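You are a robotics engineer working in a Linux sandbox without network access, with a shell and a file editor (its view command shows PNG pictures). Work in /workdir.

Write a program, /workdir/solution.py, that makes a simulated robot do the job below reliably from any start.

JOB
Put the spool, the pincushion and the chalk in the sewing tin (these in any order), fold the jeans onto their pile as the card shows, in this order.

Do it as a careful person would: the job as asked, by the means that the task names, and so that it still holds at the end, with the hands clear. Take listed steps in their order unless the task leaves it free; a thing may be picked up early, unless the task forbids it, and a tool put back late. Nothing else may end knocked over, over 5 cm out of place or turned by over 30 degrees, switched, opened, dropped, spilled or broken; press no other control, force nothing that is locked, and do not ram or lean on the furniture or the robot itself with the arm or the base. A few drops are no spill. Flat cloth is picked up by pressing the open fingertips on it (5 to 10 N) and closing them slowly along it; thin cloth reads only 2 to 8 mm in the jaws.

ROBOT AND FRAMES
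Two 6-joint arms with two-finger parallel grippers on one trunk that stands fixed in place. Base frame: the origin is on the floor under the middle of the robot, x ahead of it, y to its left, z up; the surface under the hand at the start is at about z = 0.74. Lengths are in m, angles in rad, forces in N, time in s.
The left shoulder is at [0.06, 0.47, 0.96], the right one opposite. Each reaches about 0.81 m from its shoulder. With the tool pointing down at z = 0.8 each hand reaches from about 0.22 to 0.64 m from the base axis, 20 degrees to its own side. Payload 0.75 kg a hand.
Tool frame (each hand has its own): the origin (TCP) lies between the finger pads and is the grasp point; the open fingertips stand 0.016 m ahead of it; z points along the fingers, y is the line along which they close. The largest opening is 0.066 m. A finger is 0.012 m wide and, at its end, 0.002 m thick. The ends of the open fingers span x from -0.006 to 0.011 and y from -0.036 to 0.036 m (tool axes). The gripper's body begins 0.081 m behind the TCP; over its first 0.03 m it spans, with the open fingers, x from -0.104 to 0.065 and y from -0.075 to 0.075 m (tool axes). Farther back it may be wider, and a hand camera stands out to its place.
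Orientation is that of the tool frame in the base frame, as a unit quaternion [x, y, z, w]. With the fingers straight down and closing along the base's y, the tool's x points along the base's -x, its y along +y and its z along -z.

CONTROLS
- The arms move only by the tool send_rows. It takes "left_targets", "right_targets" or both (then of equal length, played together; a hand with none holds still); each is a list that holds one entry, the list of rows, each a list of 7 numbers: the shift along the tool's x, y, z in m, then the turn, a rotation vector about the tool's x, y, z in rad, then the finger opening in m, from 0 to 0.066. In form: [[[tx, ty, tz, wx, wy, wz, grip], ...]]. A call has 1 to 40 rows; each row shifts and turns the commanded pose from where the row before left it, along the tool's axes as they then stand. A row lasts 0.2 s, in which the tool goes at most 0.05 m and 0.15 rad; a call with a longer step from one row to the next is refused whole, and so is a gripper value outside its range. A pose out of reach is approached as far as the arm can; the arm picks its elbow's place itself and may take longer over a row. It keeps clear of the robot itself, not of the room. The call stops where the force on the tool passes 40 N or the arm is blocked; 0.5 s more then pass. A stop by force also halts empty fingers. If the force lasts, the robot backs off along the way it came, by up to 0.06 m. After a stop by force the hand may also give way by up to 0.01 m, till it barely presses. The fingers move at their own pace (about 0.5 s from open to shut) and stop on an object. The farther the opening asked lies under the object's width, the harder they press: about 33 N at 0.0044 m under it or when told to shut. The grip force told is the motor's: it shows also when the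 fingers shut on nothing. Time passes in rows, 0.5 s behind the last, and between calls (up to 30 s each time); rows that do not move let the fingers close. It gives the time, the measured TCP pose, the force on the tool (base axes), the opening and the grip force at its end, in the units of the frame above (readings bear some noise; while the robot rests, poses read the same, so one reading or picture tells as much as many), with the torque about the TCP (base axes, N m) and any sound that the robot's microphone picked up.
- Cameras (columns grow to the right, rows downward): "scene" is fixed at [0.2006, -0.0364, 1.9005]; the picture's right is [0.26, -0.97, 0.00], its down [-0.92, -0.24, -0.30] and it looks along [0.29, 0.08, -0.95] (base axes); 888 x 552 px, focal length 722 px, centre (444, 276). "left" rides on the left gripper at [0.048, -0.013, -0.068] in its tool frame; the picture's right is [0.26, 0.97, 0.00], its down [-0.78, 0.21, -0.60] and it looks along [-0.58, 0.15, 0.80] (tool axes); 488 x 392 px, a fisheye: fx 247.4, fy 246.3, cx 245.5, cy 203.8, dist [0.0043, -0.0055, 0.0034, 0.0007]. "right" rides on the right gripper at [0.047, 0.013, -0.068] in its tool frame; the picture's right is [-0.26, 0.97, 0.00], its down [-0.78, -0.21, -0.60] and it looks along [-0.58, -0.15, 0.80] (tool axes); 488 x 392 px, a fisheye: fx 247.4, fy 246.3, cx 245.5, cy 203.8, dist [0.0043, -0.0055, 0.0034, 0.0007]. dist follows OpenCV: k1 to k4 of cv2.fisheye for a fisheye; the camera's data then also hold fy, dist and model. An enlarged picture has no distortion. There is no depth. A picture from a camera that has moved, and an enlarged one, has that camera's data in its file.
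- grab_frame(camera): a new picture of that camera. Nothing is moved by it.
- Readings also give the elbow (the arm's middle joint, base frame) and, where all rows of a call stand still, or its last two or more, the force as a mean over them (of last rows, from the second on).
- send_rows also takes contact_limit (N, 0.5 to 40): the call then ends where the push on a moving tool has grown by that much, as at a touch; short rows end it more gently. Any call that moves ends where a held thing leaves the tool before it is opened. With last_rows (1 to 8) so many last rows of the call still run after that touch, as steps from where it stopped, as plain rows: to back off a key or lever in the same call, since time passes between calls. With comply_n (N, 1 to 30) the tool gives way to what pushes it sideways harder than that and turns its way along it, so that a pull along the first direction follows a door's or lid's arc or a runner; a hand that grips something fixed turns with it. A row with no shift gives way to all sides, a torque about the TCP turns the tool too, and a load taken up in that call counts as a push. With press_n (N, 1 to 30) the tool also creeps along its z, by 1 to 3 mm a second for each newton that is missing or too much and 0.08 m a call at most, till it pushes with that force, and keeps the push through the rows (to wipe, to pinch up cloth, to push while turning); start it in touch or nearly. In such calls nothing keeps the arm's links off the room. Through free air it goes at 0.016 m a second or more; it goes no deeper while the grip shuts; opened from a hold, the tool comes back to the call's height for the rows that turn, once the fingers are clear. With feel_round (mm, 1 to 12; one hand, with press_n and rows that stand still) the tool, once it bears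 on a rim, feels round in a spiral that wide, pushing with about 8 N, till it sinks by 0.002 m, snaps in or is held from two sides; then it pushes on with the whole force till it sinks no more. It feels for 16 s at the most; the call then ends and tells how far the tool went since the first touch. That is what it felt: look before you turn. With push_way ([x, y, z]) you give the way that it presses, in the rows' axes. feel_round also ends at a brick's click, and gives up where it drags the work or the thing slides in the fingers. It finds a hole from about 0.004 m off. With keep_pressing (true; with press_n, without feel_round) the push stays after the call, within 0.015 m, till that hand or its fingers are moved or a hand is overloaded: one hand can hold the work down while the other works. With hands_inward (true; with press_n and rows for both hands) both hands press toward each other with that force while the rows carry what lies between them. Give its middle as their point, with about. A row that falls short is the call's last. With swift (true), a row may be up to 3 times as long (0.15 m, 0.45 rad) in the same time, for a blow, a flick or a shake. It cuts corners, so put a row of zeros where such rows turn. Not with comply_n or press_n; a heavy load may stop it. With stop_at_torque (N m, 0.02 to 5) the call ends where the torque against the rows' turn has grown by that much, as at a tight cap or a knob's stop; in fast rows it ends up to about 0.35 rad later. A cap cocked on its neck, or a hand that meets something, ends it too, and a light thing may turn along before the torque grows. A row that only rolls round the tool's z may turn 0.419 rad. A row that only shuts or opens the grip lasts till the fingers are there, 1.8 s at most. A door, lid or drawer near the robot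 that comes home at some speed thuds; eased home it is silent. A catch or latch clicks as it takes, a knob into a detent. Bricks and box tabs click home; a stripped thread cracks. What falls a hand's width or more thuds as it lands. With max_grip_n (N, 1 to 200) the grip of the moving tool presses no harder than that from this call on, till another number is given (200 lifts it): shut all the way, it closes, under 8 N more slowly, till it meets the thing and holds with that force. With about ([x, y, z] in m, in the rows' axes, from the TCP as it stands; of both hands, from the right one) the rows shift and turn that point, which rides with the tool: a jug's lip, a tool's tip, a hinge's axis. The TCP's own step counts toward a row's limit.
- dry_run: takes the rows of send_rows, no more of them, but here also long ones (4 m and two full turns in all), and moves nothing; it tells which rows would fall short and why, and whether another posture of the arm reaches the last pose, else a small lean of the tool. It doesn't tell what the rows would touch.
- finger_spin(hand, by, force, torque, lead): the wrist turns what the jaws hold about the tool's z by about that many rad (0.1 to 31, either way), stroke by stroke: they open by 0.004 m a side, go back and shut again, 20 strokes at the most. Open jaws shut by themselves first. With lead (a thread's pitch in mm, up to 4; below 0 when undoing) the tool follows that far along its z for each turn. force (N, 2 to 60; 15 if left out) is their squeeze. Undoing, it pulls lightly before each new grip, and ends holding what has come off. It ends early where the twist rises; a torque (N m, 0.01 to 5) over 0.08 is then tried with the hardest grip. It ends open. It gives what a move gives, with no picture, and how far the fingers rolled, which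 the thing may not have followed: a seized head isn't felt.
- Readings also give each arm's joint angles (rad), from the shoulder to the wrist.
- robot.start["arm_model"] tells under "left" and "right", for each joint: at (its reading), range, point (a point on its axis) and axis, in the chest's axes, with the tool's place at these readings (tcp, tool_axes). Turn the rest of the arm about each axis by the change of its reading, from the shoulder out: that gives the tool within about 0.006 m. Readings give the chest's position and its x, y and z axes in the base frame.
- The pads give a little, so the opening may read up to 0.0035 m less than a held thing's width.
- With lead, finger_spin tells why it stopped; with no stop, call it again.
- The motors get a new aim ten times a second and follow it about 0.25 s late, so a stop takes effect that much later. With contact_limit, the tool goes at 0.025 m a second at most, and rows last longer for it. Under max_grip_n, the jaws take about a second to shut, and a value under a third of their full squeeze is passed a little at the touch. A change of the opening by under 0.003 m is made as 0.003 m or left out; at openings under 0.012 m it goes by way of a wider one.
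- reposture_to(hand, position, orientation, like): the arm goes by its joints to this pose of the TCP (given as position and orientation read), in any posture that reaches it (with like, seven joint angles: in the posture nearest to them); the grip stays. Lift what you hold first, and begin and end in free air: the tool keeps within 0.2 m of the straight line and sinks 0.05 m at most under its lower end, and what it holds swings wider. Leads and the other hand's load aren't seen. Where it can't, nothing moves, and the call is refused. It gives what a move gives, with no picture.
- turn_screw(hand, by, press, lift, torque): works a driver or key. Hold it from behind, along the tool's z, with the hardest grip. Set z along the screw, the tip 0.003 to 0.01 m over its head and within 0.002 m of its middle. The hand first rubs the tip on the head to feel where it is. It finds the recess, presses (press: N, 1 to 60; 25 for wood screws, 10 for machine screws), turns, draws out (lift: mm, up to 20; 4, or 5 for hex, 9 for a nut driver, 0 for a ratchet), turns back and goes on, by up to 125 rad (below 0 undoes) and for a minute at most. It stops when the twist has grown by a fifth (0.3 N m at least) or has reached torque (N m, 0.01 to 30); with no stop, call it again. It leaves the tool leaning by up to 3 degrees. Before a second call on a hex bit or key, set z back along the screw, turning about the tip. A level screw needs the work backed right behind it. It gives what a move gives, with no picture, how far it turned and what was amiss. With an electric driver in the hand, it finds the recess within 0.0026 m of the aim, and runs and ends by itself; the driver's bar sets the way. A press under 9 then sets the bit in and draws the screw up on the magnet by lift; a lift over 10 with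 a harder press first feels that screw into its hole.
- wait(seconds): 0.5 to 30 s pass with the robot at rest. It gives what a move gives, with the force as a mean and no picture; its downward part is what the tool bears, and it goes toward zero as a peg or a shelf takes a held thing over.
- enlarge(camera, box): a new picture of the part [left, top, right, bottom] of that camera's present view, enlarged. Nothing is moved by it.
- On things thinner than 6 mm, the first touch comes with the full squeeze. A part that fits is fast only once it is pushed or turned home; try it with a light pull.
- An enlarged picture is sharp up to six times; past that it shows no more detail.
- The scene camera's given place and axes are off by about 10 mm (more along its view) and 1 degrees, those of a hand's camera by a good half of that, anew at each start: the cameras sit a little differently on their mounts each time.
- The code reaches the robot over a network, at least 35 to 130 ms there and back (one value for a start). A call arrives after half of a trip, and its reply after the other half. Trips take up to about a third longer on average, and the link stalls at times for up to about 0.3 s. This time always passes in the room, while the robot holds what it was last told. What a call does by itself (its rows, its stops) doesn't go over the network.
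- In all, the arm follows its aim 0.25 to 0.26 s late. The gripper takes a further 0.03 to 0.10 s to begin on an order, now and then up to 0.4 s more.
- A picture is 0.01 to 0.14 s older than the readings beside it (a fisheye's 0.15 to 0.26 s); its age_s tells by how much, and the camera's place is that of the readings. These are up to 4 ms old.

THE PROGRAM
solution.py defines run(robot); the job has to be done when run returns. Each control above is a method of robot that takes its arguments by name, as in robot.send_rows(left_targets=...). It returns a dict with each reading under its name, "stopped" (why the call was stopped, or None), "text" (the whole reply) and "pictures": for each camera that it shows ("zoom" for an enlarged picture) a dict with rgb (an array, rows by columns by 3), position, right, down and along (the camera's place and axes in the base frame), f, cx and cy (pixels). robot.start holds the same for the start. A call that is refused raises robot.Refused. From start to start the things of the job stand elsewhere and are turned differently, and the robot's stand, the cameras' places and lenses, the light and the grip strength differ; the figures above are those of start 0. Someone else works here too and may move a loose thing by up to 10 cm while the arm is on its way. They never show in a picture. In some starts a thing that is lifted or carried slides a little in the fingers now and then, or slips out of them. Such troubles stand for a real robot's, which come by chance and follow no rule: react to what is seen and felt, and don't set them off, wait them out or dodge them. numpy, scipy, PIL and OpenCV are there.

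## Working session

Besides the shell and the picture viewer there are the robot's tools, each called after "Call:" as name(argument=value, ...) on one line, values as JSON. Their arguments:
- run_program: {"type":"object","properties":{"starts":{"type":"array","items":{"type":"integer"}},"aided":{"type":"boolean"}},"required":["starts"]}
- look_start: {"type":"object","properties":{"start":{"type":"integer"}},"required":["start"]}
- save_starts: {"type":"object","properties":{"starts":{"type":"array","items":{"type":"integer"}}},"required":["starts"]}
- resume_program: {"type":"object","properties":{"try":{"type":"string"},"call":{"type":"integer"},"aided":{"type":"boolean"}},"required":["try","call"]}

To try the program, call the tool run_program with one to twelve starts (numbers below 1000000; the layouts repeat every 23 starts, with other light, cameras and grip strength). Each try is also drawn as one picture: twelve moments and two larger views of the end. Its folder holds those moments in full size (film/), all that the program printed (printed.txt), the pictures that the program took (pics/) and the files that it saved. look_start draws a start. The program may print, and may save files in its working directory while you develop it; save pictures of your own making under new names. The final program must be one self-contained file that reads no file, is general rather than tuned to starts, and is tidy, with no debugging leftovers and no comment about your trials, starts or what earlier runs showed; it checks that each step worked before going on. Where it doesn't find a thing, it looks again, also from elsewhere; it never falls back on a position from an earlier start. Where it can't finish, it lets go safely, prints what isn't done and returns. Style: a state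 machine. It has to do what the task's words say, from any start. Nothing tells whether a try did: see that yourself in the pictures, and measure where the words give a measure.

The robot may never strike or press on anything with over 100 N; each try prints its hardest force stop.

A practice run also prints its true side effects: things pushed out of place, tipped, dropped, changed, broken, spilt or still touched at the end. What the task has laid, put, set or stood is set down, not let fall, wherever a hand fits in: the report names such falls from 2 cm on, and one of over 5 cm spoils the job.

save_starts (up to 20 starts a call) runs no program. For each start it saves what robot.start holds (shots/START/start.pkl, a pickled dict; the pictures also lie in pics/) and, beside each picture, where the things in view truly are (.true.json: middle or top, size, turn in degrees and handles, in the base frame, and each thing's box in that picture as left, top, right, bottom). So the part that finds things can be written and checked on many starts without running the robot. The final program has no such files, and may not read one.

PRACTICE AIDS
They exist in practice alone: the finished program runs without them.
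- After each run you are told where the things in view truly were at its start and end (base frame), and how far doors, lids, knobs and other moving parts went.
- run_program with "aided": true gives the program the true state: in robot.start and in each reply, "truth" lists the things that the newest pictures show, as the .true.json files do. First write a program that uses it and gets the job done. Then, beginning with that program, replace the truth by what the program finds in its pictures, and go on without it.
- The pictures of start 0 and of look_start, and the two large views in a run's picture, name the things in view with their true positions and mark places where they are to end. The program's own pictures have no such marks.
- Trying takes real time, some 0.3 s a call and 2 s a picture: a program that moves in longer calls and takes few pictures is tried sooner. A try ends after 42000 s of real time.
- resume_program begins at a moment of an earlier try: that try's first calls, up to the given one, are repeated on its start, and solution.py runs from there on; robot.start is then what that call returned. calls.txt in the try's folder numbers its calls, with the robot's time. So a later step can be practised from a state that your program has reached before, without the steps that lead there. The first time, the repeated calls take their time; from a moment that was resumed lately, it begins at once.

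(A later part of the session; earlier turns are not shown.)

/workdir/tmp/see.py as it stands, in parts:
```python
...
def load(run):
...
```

Call:
run_program(starts=[129,130,131,132,133,137,139,140,141,143,144,145], aided=true)

```text
start 129: the program ran to its end; ended at 262 s after 207 calls; force stops 0; side effects: none; picture: runs/031_start129/film.png
truly, at the start (base frame, m): spool middle [0.684, 0.442, 0.76], turned -90.0 degrees; sewing tin top [0.43, 0.47, 0.744], turned -90.0 degrees; pincushion middle [0.621, -0.312, 0.757], turned 168.0 degrees; chalk middle [0.609, 0.403, 0.75], turned -16.0 degrees; blue jeans middle [0.47, 0.047, 0.744], its own corners (two of the hem, then the upper outer ends) [[0.282, -0.273, 0.749], [0.658, -0.273, 0.749], [0.597, 0.371, 0.748], [0.346, 0.371, 0.751]], the middle of its top edge [0.47, 0.372, 0.742], 100% lying open; folded jeans middle [0.387, -0.402, 0.779], turned -97.0 degrees; folded jeans middle [0.384, -0.397, 0.753], turned -99.0 degrees; sewing tin middle [0.43, 0.47, 0.757], turned -90.0 degrees
truly, at the end (base frame, m): spool middle [0.435, 0.468, 0.761], turned -90.0 degrees; sewing tin top [0.431, 0.465, 0.744], turned -89.0 degrees; pincushion middle [0.385, 0.467, 0.761], turned -152.0 degrees; chalk middle [0.482, 0.468, 0.754], turned 0.0 degrees; blue jeans middle [0.47, 0.047, 0.744], its own corners (two of the hem, then the upper outer ends) [[0.282, -0.273, 0.749], [0.658, -0.273, 0.749], [0.597, 0.371, 0.748], [0.346, 0.371, 0.751]], the middle of its top edge [0.47, 0.372, 0.742], 100% lying open; folded jeans middle [0.387, -0.402, 0.779], turned -97.0 degrees; folded jeans middle [0.384, -0.397, 0.753], turned -99.0 degrees; sewing tin middle [0.431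, 0.465, 0.757], turned -89.0 degrees

start 130: the program ran to its end; ended at 264 s after 202 calls; force stops 0; side effects: none; picture: runs/031_start130/film.png
truly, at the start (base frame, m): spool middle [0.579, 0.482, 0.76], turned 132.0 degrees; sewing tin top [0.43, 0.47, 0.744], turned -90.0 degrees; pincushion middle [0.603, -0.41, 0.757], turned -29.0 degrees; chalk middle [0.673, 0.344, 0.75], turned 84.0 degrees; blue jeans middle [0.47, 0.047, 0.744], its own corners (two of the hem, then the upper outer ends) [[0.282, -0.272, 0.749], [0.658, -0.272, 0.749], [0.597, 0.372, 0.748], [0.346, 0.371, 0.751]], the middle of its top edge [0.47, 0.372, 0.742], 100% lying open; sewing tin middle [0.43, 0.47, 0.757], turned -90.0 degrees
truly, at the end (base frame, m): spool middle [0.493, 0.469, 0.761], turned 89.0 degrees; sewing tin top [0.432, 0.47, 0.744], turned -90.0 degrees; pincushion middle [0.389, 0.47, 0.761], turned 52.0 degrees; chalk middle [0.449, 0.469, 0.754], turned 91.0 degrees; blue jeans middle [0.47, 0.047, 0.744], its own corners (two of the hem, then the upper outer ends) [[0.282, -0.272, 0.749], [0.658, -0.272, 0.749], [0.598, 0.372, 0.746], [0.346, 0.371, 0.751]], the middle of its top edge [0.47, 0.372, 0.742], 100% lying open; folded jeans middle [0.412, -0.412, 0.779], turned -100.0 degrees; folded jeans middle [0.409, -0.409, 0.753], turned -102.0 degrees; sewing tin middle [0.432, 0.47, 0.757], turned -90.0 degrees

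start 131: the program ran to its end; ended at 348 s after 290 calls; force stops 0; side effects: jeans pins was dropped, not set down; jeans thread was dropped, not set down; spool was let fall 8 cm into its place; pincushion was let fall 5 cm into its place; picture: runs/031_start131/film.png
truly, at the start (base frame, m): spool middle [0.599, 0.433, 0.76], turned -69.0 degrees; sewing tin top [0.43, 0.47, 0.744], turned -90.0 degrees; pincushion middle [0.594, -0.344, 0.757], turned 110.0 degrees; chalk middle [0.65, 0.502, 0.75], turned -148.0 degrees; blue jeans middle [0.498, 0.049, 0.744], its own corners (two of the hem, then the upper outer ends) [[0.301, -0.265, 0.749], [0.677, -0.275, 0.749], [0.634, 0.37, 0.748], [0.383, 0.376, 0.751]], the middle of its top edge [0.507, 0.374, 0.742], 100% lying open; sewing tin middle [0.43, 0.47, 0.757], turned -90.0 degrees
truly, at the end (base frame, m): spool middle [0.501, 0.447, 0.764], turned -74.0 degrees; sewing tin top [0.436, 0.472, 0.744], turned -90.0 degrees; pincushion middle [0.537, -0.357, 0.757], turned 116.0 degrees; chalk middle [0.456, 0.473, 0.754], turned -178.0 degrees; blue jeans middle [0.498, 0.049, 0.744], its own corners (two of the hem, then the upper outer ends) [[0.301, -0.265, 0.749], [0.677, -0.275, 0.749], [0.634, 0.37, 0.748], [0.383, 0.376, 0.751]], the middle of its top edge [0.507, 0.374, 0.742], 100% lying open; folded jeans middle [0.405, -0.405, 0.779], turned -78.0 degrees; folded jeans middle [0.394, -0.402, 0.753], turned -81.0 degrees; sewing tin middle [0.436, 0.472, 0.757], turned -90.0 degrees
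Stopped: could not take hold of the pincushion. Not done: pincushion, jeans.

start 132: the program ran to its end; ended at 243 s after 203 calls; force stops 0; side effects: none; picture: runs/031_start132/film.png
truly, at the start (base frame, m): spool middle [0.57, 0.444, 0.76], turned 84.0 degrees; sewing tin top [0.38, 0.42, 0.744], turned -90.0 degrees; pincushion middle [0.658, -0.428, 0.757], turned -5.0 degrees; chalk middle [0.571, 0.372, 0.75], turned -139.0 degrees; blue jeans middle [0.444, 0.011, 0.744], its own corners (two of the hem, then the upper outer ends) [[0.264, -0.313, 0.749], [0.639, -0.304, 0.749], [0.564, 0.338, 0.748], [0.313, 0.332, 0.751]], the middle of its top edge [0.437, 0.336, 0.742], 100% lying open; folded jeans middle [0.405, -0.49, 0.779], turned -86.0 degrees; folded jeans middle [0.396, -0.48, 0.753], turned -89.0 degrees; sewing tin middle [0.38, 0.42, 0.757], turned -90.0 degrees
truly, at the end (base frame, m): spool middle [0.386, 0.423, 0.761], turned 90.0 degrees; sewing tin top [0.381, 0.418, 0.744], turned -90.0 degrees; pincushion middle [0.334, 0.416, 0.761], turned 50.0 degrees; chalk middle [0.435, 0.418, 0.754], turned 180.0 degrees; blue jeans middle [0.444, 0.011, 0.744], its own corners (two of the hem, then the upper outer ends) [[0.263, -0.313, 0.749], [0.639, -0.304, 0.749], [0.565, 0.338, 0.747], [0.313, 0.332, 0.751]], the middle of its top edge [0.437, 0.336, 0.742], 100% lying open; folded jeans middle [0.405, -0.49, 0.779], turned -86.0 degrees; sewing tin middle [0.381, 0.418, 0.757], turned -90.0 degrees; folded jeans middle [0.396, -0.48, 0.753], turned -89.0 degrees

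start 133: the program ran to its end; ended at 268 s after 217 calls; force stops 0; side effects: none; picture: runs/031_start133/film.png
truly, at the start (base frame, m): spool middle [0.613, 0.401, 0.76], turned 99.0 degrees; sewing tin top [0.43, 0.37, 0.744], turned -90.0 degrees; pincushion middle [0.723, -0.34, 0.757], turned -164.0 degrees; chalk middle [0.603, 0.325, 0.75], turned 178.0 degrees; blue jeans middle [0.434, -0.06, 0.744], its own corners (two of the hem, then the upper outer ends) [[0.249, -0.381, 0.749], [0.624, -0.378, 0.749], [0.559, 0.265, 0.748], [0.307, 0.263, 0.751]], the middle of its top edge [0.431, 0.265, 0.742], 100% lying open; sewing tin middle [0.43, 0.37, 0.757], turned -90.0 degrees
truly, at the end (base frame, m): spool middle [0.446, 0.381, 0.764], turned 35.0 degrees; sewing tin top [0.436, 0.385, 0.744], turned -91.0 degrees; pincushion middle [0.389, 0.386, 0.761], turned -66.0 degrees; chalk middle [0.488, 0.381, 0.754], turned 0.0 degrees; blue jeans middle [0.434, -0.06, 0.744], its own corners (two of the hem, then the upper outer ends) [[0.249, -0.381, 0.749], [0.625, -0.378, 0.749], [0.559, 0.266, 0.747], [0.307, 0.263, 0.751]], the middle of its top edge [0.431, 0.265, 0.742], 100% lying open; folded jeans middle [0.401, -0.532, 0.779], turned -106.0 degrees; folded jeans middle [0.398, -0.528, 0.753], turned -108.0 degrees; sewing tin middle [0.436, 0.385, 0.757], turned -91.0 degrees

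start 137: the program ran to its end; ended at 272 s after 212 calls; force stops 0; side effects: none; picture: runs/031_start137/film.png
truly, at the start (base frame, m): spool middle [0.641, 0.384, 0.76], turned -30.0 degrees; sewing tin top [0.43, 0.37, 0.744], turned -90.0 degrees; pincushion middle [0.738, -0.461, 0.757], turned -136.0 degrees; chalk middle [0.646, 0.476, 0.75], turned -114.0 degrees; blue jeans middle [0.443, -0.046, 0.744], its own corners (two of the hem, then the upper outer ends) [[0.242, -0.358, 0.749], [0.617, -0.373, 0.749], [0.583, 0.273, 0.748], [0.332, 0.283, 0.751]], the middle of its top edge [0.456, 0.279, 0.742], 100% lying open; sewing tin middle [0.43, 0.37, 0.757], turned -90.0 degrees
truly, at the end (base frame, m): spool middle [0.438, 0.368, 0.764], turned -22.0 degrees; sewing tin top [0.431, 0.369, 0.744], turned -90.0 degrees; pincushion middle [0.393, 0.369, 0.761], turned -94.0 degrees; chalk middle [0.482, 0.369, 0.754], turned 179.0 degrees; blue jeans middle [0.443, -0.046, 0.744], its own corners (two of the hem, then the upper outer ends) [[0.242, -0.358, 0.749], [0.618, -0.373, 0.749], [0.584, 0.273, 0.747], [0.332, 0.283, 0.751]], the middle of its top edge [0.456, 0.279, 0.742], 100% lying open; folded jeans middle [0.437, -0.531, 0.779], turned -63.0 degrees; sewing tin middle [0.431, 0.369, 0.757], turned -90.0 degrees; folded jeans middle [0.427, -0.53, 0.753], turned -66.0 degrees

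start 139: the program ran to its end; ended at 266 s after 208 calls; force stops 0; side effects: none; picture: runs/031_start139/film.png
truly, at the start (base frame, m): spool middle [0.608, 0.542, 0.76], turned -22.0 degrees; sewing tin top [0.38, 0.42, 0.744], turned -90.0 degrees; pincushion middle [0.679, -0.387, 0.757], turned -131.0 degrees; chalk middle [0.628, 0.327, 0.75], turned -100.0 degrees; blue jeans middle [0.4, 0.003, 0.744], its own corners (two of the hem, then the upper outer ends) [[0.234, -0.328, 0.749], [0.609, -0.303, 0.749], [0.506, 0.335, 0.748], [0.255, 0.318, 0.751]], the middle of its top edge [0.379, 0.327, 0.742], 100% lying open; sewing tin middle [0.38, 0.42, 0.757], turned -90.0 degrees; folding card middle [0.736, 0.027, 0.873], turned -83.0 degrees
truly, at the end (base frame, m): spool middle [0.436, 0.425, 0.761], turned -91.0 degrees; sewing tin top [0.379, 0.424, 0.744], turned -91.0 degrees; pincushion middle [0.329, 0.422, 0.761], turned -60.0 degrees; chalk middle [0.384, 0.422, 0.754], turned -1.0 degrees; blue jeans middle [0.4, 0.003, 0.744], its own corners (two of the hem, then the upper outer ends) [[0.234, -0.328, 0.749], [0.609, -0.303, 0.749], [0.506, 0.335, 0.747], [0.255, 0.318, 0.751]], the middle of its top edge [0.379, 0.327, 0.742], 100% lying open; folded jeans middle [0.418, -0.477, 0.779], turned -108.0 degrees; sewing tin middle [0.379, 0.424, 0.757], turned -91.0 degrees; folded jeans middle [0.416, -0.472, 0.753], turned -111.0 degrees

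start 140: the program ran to its end; ended at 258 s after 227 calls; force stops 0; side effects: none; picture: runs/031_start140/film.png
truly, at the start (base frame, m): spool middle [0.599, 0.504, 0.76], turned -101.0 degrees; sewing tin top [0.38, 0.42, 0.744], turned -90.0 degrees; pincushion middle [0.686, -0.434, 0.757], turned -50.0 degrees; chalk middle [0.706, 0.312, 0.75], turned -4.0 degrees; blue jeans middle [0.42, -0.003, 0.744], its own corners (two of the hem, then the upper outer ends) [[0.232, -0.322, 0.749], [0.608, -0.322, 0.749], [0.547, 0.322, 0.748], [0.296, 0.321, 0.751]], the middle of its top edge [0.42, 0.322, 0.742], 100% lying open; sewing tin middle [0.38, 0.42, 0.757], turned -90.0 degrees; folding card middle [0.727, 0.0, 0.873], turned -92.0 degrees; folded jeans middle [0.383, -0.462, 0.779], turned -88.0 degrees
truly, at the end (base frame, m): spool middle [0.444, 0.426, 0.761], turned 1.0 degrees; sewing tin top [0.383, 0.424, 0.744], turned -89.0 degrees; pincushion middle [0.335, 0.425, 0.761], turned 5.0 degrees; chalk middle [0.402, 0.427, 0.754], turned -1.0 degrees; blue jeans middle [0.42, -0.003, 0.744], its own corners (two of the hem, then the upper outer ends) [[0.232, -0.322, 0.749], [0.608, -0.322, 0.749], [0.548, 0.322, 0.747], [0.296, 0.321, 0.751]], the middle of its top edge [0.42, 0.322, 0.742], 100% lying open; folded jeans middle [0.383, -0.462, 0.779], turned -88.0 degrees; sewing tin middle [0.383, 0.424, 0.757], turned -89.0 degrees; folded jeans middle [0.377, -0.453, 0.753], turned -91.0 degrees

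start 141: the program ran to its end; ended at 253 s after 218 calls; force stops 0; side effects: none; picture: runs/031_start141/film.png
truly, at the start (base frame, m): spool middle [0.697, 0.389, 0.76], turned -179.0 degrees; sewing tin top [0.43, 0.42, 0.744], turned -90.0 degrees; pincushion middle [0.632, -0.401, 0.757], turned -120.0 degrees; chalk middle [0.608, 0.535, 0.75], turned 17.0 degrees; blue jeans middle [0.47, -0.003, 0.744], its own corners (two of the hem, then the upper outer ends) [[0.282, -0.323, 0.749], [0.658, -0.323, 0.749], [0.597, 0.321, 0.748], [0.346, 0.321, 0.751]], the middle of its top edge [0.47, 0.322, 0.742], 100% lying open; folded jeans middle [0.412, -0.443, 0.779], turned -82.0 degrees; sewing tin middle [0.43, 0.42, 0.757], turned -90.0 degrees; folded jeans middle [0.401, -0.437, 0.753], turned -84.0 degrees
truly, at the end (base frame, m): spool middle [0.437, 0.42, 0.761], turned -90.0 degrees; sewing tin top [0.432, 0.42, 0.744], turned -90.0 degrees; pincushion middle [0.384, 0.419, 0.761], turned -46.0 degrees; chalk middle [0.484, 0.419, 0.754], turned -2.0 degrees; blue jeans middle [0.47, -0.003, 0.744], its own corners (two of the hem, then the upper outer ends) [[0.282, -0.323, 0.749], [0.658, -0.323, 0.749], [0.598, 0.322, 0.746], [0.346, 0.321, 0.751]], the middle of its top edge [0.47, 0.322, 0.742], 100% lying open; folded jeans middle [0.412, -0.443, 0.779], turned -82.0 degrees; folded jeans middle [0.401, -0.437, 0.753], turned -84.0 degrees; sewing tin middle [0.432, 0.42, 0.757], turned -90.0 degrees

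start 143: the program ran to its end; ended at 269 s after 213 calls; force stops 0; side effects: jeans thread was dropped, not set down; spool was let fall 8 cm into its place; picture: runs/031_start143/film.png
truly, at the start (base frame, m): spool middle [0.558, 0.435, 0.76], turned -76.0 degrees; sewing tin top [0.43, 0.47, 0.744], turned -90.0 degrees; pincushion middle [0.716, -0.302, 0.757], turned 96.0 degrees; chalk middle [0.651, 0.449, 0.75], turned 43.0 degrees; blue jeans middle [0.443, 0.038, 0.744], its own corners (two of the hem, then the upper outer ends) [[0.253, -0.28, 0.749], [0.628, -0.283, 0.749], [0.573, 0.361, 0.748], [0.321, 0.363, 0.751]], the middle of its top edge [0.445, 0.363, 0.742], 100% lying open; sewing tin middle [0.43, 0.47, 0.757], turned -90.0 degrees
truly, at the end (base frame, m): spool middle [0.468, 0.454, 0.761], turned -101.0 degrees; sewing tin top [0.426, 0.47, 0.744], turned -90.0 degrees; pincushion middle [0.369, 0.469, 0.772], turned 166.0 degrees; chalk middle [0.417, 0.469, 0.754], turned 0.0 degrees; blue jeans middle [0.443, 0.038, 0.744], its own corners (two of the hem, then the upper outer ends) [[0.253, -0.28, 0.749], [0.629, -0.283, 0.749], [0.573, 0.362, 0.746], [0.321, 0.363, 0.751]], the middle of its top edge [0.445, 0.363, 0.742], 100% lying open; folded jeans middle [0.398, -0.424, 0.779], turned -80.0 degrees; folded jeans middle [0.388, -0.42, 0.753], turned -82.0 degrees; sewing tin middle [0.426, 0.47, 0.757], turned -90.0 degrees

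start 144: the program ran to its end; ended at 335 s after 254 calls; force stops 0; side effects: jeans pins was dropped, not set down; pincushion was let fall 5 cm into its place; picture: runs/031_start144/film.png
truly, at the start (base frame, m): spool middle [0.647, 0.383, 0.76], turned 155.0 degrees; sewing tin top [0.43, 0.37, 0.744], turned -90.0 degrees; pincushion middle [0.671, -0.43, 0.757], turned 5.0 degrees; chalk middle [0.567, 0.447, 0.75], turned 80.0 degrees; blue jeans middle [0.464, -0.041, 0.744], its own corners (two of the hem, then the upper outer ends) [[0.262, -0.352, 0.749], [0.637, -0.369, 0.749], [0.606, 0.277, 0.748], [0.355, 0.288, 0.751]], the middle of its top edge [0.479, 0.284, 0.742], 100% lying open; folded jeans middle [0.387, -0.513, 0.779], turned -96.0 degrees; folded jeans middle [0.384, -0.508, 0.753], turned -99.0 degrees; sewing tin middle [0.43, 0.37, 0.757], turned -90.0 degrees
truly, at the end (base frame, m): spool middle [0.438, 0.369, 0.761], turned 89.0 degrees; sewing tin top [0.435, 0.37, 0.744], turned -90.0 degrees; pincushion middle [0.53, -0.447, 0.757], turned 0.0 degrees; chalk middle [0.485, 0.383, 0.754], turned 2.0 degrees; blue jeans middle [0.464, -0.041, 0.744], its own corners (two of the hem, then the upper outer ends) [[0.262, -0.352, 0.749], [0.637, -0.369, 0.749], [0.606, 0.277, 0.748], [0.355, 0.288, 0.751]], the middle of its top edge [0.479, 0.284, 0.742], 100% lying open; folded jeans middle [0.387, -0.513, 0.779], turned -96.0 degrees; folded jeans middle [0.384, -0.508, 0.753], turned -99.0 degrees; sewing tin middle [0.435, 0.37, 0.757], turned -90.0 degrees
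Stopped: could not take hold of the pincushion. Not done: pincushion, jeans.

start 145: the program ran to its end; ended at 283 s after 216 calls; force stops 0; side effects: none; picture: runs/031_start145/film.png
truly, at the start (base frame, m): spool middle [0.6, 0.321, 0.76], turned -35.0 degrees; sewing tin top [0.38, 0.47, 0.744], turned -90.0 degrees; pincushion middle [0.559, -0.503, 0.757], turned -132.0 degrees; chalk middle [0.632, 0.472, 0.75], turned 89.0 degrees; blue jeans middle [0.392, 0.057, 0.744], its own corners (two of the hem, then the upper outer ends) [[0.185, -0.25, 0.749], [0.56, -0.273, 0.749], [0.539, 0.373, 0.748], [0.288, 0.388, 0.751]], the middle of its top edge [0.412, 0.381, 0.742], 100% lying open; sewing tin middle [0.38, 0.47, 0.757], turned -90.0 degrees; folded jeans middle [0.374, -0.386, 0.779], turned -87.0 degrees; folded jeans middle [0.366, -0.377, 0.753], turned -90.0 degrees
truly, at the end (base frame, m): spool middle [0.437, 0.469, 0.761], turned -180.0 degrees; sewing tin top [0.38, 0.47, 0.744], turned -90.0 degrees; pincushion middle [0.328, 0.468, 0.768], turned -178.0 degrees; chalk middle [0.389, 0.469, 0.754], turned 0.0 degrees; blue jeans middle [0.392, 0.057, 0.744], its own corners (two of the hem, then the upper outer ends) [[0.185, -0.25, 0.749], [0.56, -0.273, 0.749], [0.539, 0.373, 0.747], [0.288, 0.388, 0.751]], the middle of its top edge [0.412, 0.382, 0.742], 100% lying open; folded jeans middle [0.374, -0.386, 0.779], turned -87.0 degrees; sewing tin middle [0.38, 0.47, 0.757], turned -90.0 degrees; folded jeans middle [0.366, -0.377, 0.753], turned -90.0 degrees
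```

```bash
cd /workdir; for s in 131 144; do echo "--- $s"; awk '/DROP pincushion/{f=1} f' runs/031_start$s/log.txt | grep -v "^==" | cut -c1-175 | head -26; done
```

```text
--- 131
   DROP pincushion right 6 [ 0.5242 -0.3056  0.8185] {'name': 'pincushion', 'centre': [0.537, -0.357, 0.757], 'size': [0.048, 0.048, 0.034], 'yaw': 116.0, 'tilt': 0, 'foot_top
   saw pincushion [ 0.533 -0.358] yaw 0 g 0.740 fit 0.84 shape 0 err [-4. -1.] dyaw 64 true z 0.757 tilt 0
hover     t=132.7/151 r [ 0.498  -0.3631  0.8261] z=[ 0.33  0.08 -0.94] F=[0.9, 0.1, 3.0] w=0.0657 g=0.1
   no pincushion
   saw pincushion [ 0.534 -0.361] yaw 0 g 0.740 fit 0.91 shape 0 err [-3. -4.] dyaw 64 true z 0.757 tilt 0
hover     t=163.3/189 r [ 0.5036 -0.3671  0.834 ] z=[ 0.33  0.08 -0.94] F=[1.3, 0.6, 2.7] w=0.0657 g=0.0
   no pincushion
   saw pincushion [ 0.533 -0.358] yaw 0 g 0.740 fit 0.83 shape 0 err [-4. -1.] dyaw 64 true z 0.757 tilt 0
hover     t=168.9/195 r [ 0.5018 -0.3639  0.8349] z=[ 0.33  0.08 -0.94] F=[2.0, 0.2, 3.0] w=0.0657 g=0.0
   no pincushion
   saw pincushion [ 0.535 -0.36 ] yaw 0 g 0.740 fit 0.91 shape 0 err [-2. -3.] dyaw 64 true z 0.757 tilt 0
hover     t=199.3/234 r [ 0.5018 -0.3661  0.8459] z=[ 0.33  0.08 -0.94] F=[0.8, 0.2, 2.4] w=0.0657 g=0.1
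   saw pincushion [ 0.512 -0.358] yaw 214 g 0.792 fit 0.42 shape 2 err [-25.  -1.] dyaw -82 true z 0.757 tilt 0
hover     t=200.9/237 r [ 0.493  -0.3705  0.8962] z=[ 0.28  0.19 -0.94] F=[1.0, 0.8, -4.6] w=0.0657 g=0.0
   saw pincushion [ 0.52  -0.363] yaw 210 g 0.792 fit 0.43 shape 2 err [-17.  -6.] dyaw -86 true z 0.757 tilt 0
down      t=203.8/239 r [ 0.5264 -0.3599  0.8012] z=[ 0.29  0.18 -0.94] F=[1.4, 1.1, 3.0] w=0.0657 g=0.2
   aim [ 0.5251 -0.3603  0.8029] yaw 30 lean 20 width 0.047 blocked False (0, 0.0, np.float64(0.0), 0.066, 0.0)
settled   t=203.8/239 r [ 0.5264 -0.3599  0.8012] z=[ 0.29  0.18 -0.94] F=[1.4, 1.1, 3.0] w=0.0657 g=0.2
refused   t=208.6/243 r [ 0.5254 -0.3614  0.799 ] z=[ 0.29  0.17 -0.94] F=[-1.5, -0.2, 1.3] w=0.0 g=0.1
hover     t=212.4/248 r [ 0.5009 -0.3755  0.8769] z=[ 0.3   0.17 -0.94] F=[8.4, 1.4, -2.0] w=0.0659 g=0.0
   saw pincushion [ 0.52  -0.367] yaw 195 g 0.792 fit 0.45 shape 2 err [-17. -10.] dyaw 79 true z 0.757 tilt 0
down      t=215.2/250 r [ 0.5264 -0.3684  0.8035] z=[ 0.33  0.08 -0.94] F=[0.1, 0.0, 3.0] w=0.0659 g=0.0
   aim [ 0.5257 -0.3656  0.8029] yaw 15 lean 20 width 0.047 blocked False (0, 0.0, np.float64(0.0), 0.066, 0.0)
settled   t=217.5/252 r [ 0.5253 -0.3672  0.8015] z=[ 0.33  0.09 -0.94] F=[8.0, 1.8, -3.2] w=0.0659 g=0.2
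refused   t=222.6/256 r [ 0.5253 -0.3666  0.8021] z=[ 0.33  0.09 -0.94] F=[7.3, 1.7, -2.9] w=0.0004 g=0.0
hover     t=226.4/260 r [ 0.4936 -0.3749  0.8741] z=[ 0.32  0.08 -0.94] F=[8.0, 2.1, -1.8] w=0.0659 g=0.0
--- 144
   DROP pincushion right 8 [ 0.5197 -0.3837  0.8127] {'name': 'pincushion', 'centre': [0.53, -0.447, 0.757], 'size': [0.048, 0.048, 0.034], 'yaw': 0.0, 'tilt': 0, 'foot_top_z'
   saw pincushion [ 0.515 -0.445] yaw 89 g 0.792 fit 0.59 shape 1 err [-15.   2.] dyaw 89 true z 0.757 tilt 0
hover     t=178.6/189 r [ 0.4876 -0.4445  0.8744] z=[ 0.07 -0.   -1.  ] F=[1.6, -0.2, 2.6] w=0.066 g=0.1
   saw pincushion [ 0.511 -0.444] yaw 0 g 0.792 fit 0.48 shape 0 err [-19.   3.] dyaw 0 true z 0.757 tilt 0
down      t=181.4/191 r [ 0.511  -0.4455  0.8007] z=[ 0.06  0.02 -1.  ] F=[0.8, 0.7, 3.2] w=0.066 g=0.0
   aim [ 0.5107 -0.4444  0.798 ] yaw 23 lean 4 width 0.048 blocked False (0, 0.0, 0.0, 0.066, 0.003)
settled   t=182.4/192 r [ 0.5106 -0.4447  0.7976] z=[ 0.06  0.03 -1.  ] F=[1.1, 1.0, 3.1] w=0.066 g=0.2
refused   t=187.5/197 r [ 0.5089 -0.4437  0.7943] z=[ 0.06  0.03 -1.  ] F=[-0.6, -0.5, 1.5] w=0.0 g=0.1
hover     t=191.3/201 r [ 0.4803 -0.4544  0.88  ] z=[ 0.05  0.02 -1.  ] F=[8.1, -0.1, -2.3] w=0.066 g=0.0
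   saw pincushion [ 0.511 -0.454] yaw 0 g 0.792 fit 0.48 shape 0 err [-19.  -7.] dyaw 0 true z 0.757 tilt 0
down      t=194.8/203 r [ 0.5102 -0.4547  0.797 ] z=[ 0.06  0.01 -1.  ] F=[1.6, 0.8, 2.5] w=0.066 g=0.0
   aim [ 0.5109 -0.4538  0.798 ] yaw 12 lean 4 width 0.048 blocked False (0, 0.0, 0.0, 0.066, 0.006)
settled   t=194.8/203 r [ 0.5102 -0.4547  0.797 ] z=[ 0.06  0.01 -1.  ] F=[1.6, 0.8, 2.5] w=0.066 g=0.0
refused   t=200.1/208 r [ 0.509  -0.4545  0.794 ] z=[ 0.06  0.01 -1.  ] F=[2.4, -0.8, 1.6] w=0.0003 g=0.1
hover     t=203.7/213 r [ 0.4788 -0.4604  0.88  ] z=[ 0.06  0.01 -1.  ] F=[9.2, 0.8, -1.5] w=0.0657 g=0.1
   saw pincushion [ 0.509 -0.452] yaw 0 g 0.792 fit 0.47 shape 0 err [-21.  -5.] dyaw 0 true z 0.757 tilt 0
down      t=206.1/215 r [ 0.5088 -0.4511  0.7964] z=[ 0.07  0.03 -1.  ] F=[0.8, -0.6, 2.7] w=0.0657 g=0.1
   aim [ 0.5088 -0.4517  0.798 ] yaw 22 lean 4 width 0.048 blocked False (0, 0.0, 0.0, 0.066, 0.008)
settled   t=206.1/215 r [ 0.5088 -0.4511  0.7964] z=[ 0.07  0.03 -1.  ] F=[0.8, -0.6, 2.7] w=0.0657 g=0.1
refused   t=211.1/219 r [ 0.5074 -0.4512  0.7932] z=[ 0.06  0.03 -1.  ] F=[-3.3, 0.1, 1.3] w=0.0003 g=0.1
hover     t=214.9/224 r [ 0.4791 -0.4633  0.8906] z=[ 0.06  0.03 -1.  ] F=[8.9, 0.8, -1.7] w=0.0657 g=0.1
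   saw pincushion [ 0.511 -0.454] yaw 0 g 0.792 fit 0.49 shape 0 err [-19.  -7.] dyaw 0 true z 0.757 tilt 0
down      t=217.5/226 r [ 0.5127 -0.4538  0.7983] z=[ 0.07  0.01 -1.  ] F=[1.9, -0.2, 3.1] w=0.0657 g=0.0
   aim [ 0.5113 -0.4543  0.798 ] yaw 12 lean 4 width 0.048 blocked False (0, 0.0, 0.0, 0.066, 0.006)
settled   t=217.5/226 r [ 0.5127 -0.4538  0.7983] z=[ 0.07  0.01 -1.  ] F=[1.9, -0.2, 3.1] w=0.0657 g=0.0
refused   t=222.4/230 r [ 0.5117 -0.4525  0.7958] z=[ 0.06  0.01 -1.  ] F=[-1.2, -0.1, 2.0] w=0.0 g=0.0
```

```bash
cd /workdir && python3 - <<'E'
import pickle
for s in (131,144):
    P,_=pickle.load(open(f'/workdir/runs/031_start{s}/pics.pkl','rb')); c={}; o=[]
    for t,_ in P:
        c[t]=c.get(t,0)+1
        if t in('hover','search'): o.append(f'{t[0]}{c[t]}')
    print(s,o)
E
python3 tmp/see.py 3 480 "031/131:hover#7,hover#11,search#4" "031/144:hover#6,hover#8,search#3"
```

```text
131 ['h1', 's1', 'h2', 'h3', 's2', 'h4', 'h5', 'h6', 's3', 'h7', 'h8', 's4', 'h9', 'h10', 'h11', 'h12', 'h13', 'h14', 'h15', 'h16', 'h17', 'h18', 'h19', 'h20', 'h21']
144 ['h1', 's1', 'h2', 'h3', 's2', 'h4', 'h5', 's3', 'h6', 'h7', 'h8', 'h9', 'h10', 'h11', 'h12', 'h13', 'h14', 'h15', 'h16', 'h17', 'h18', 'h19', 'h20']
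```

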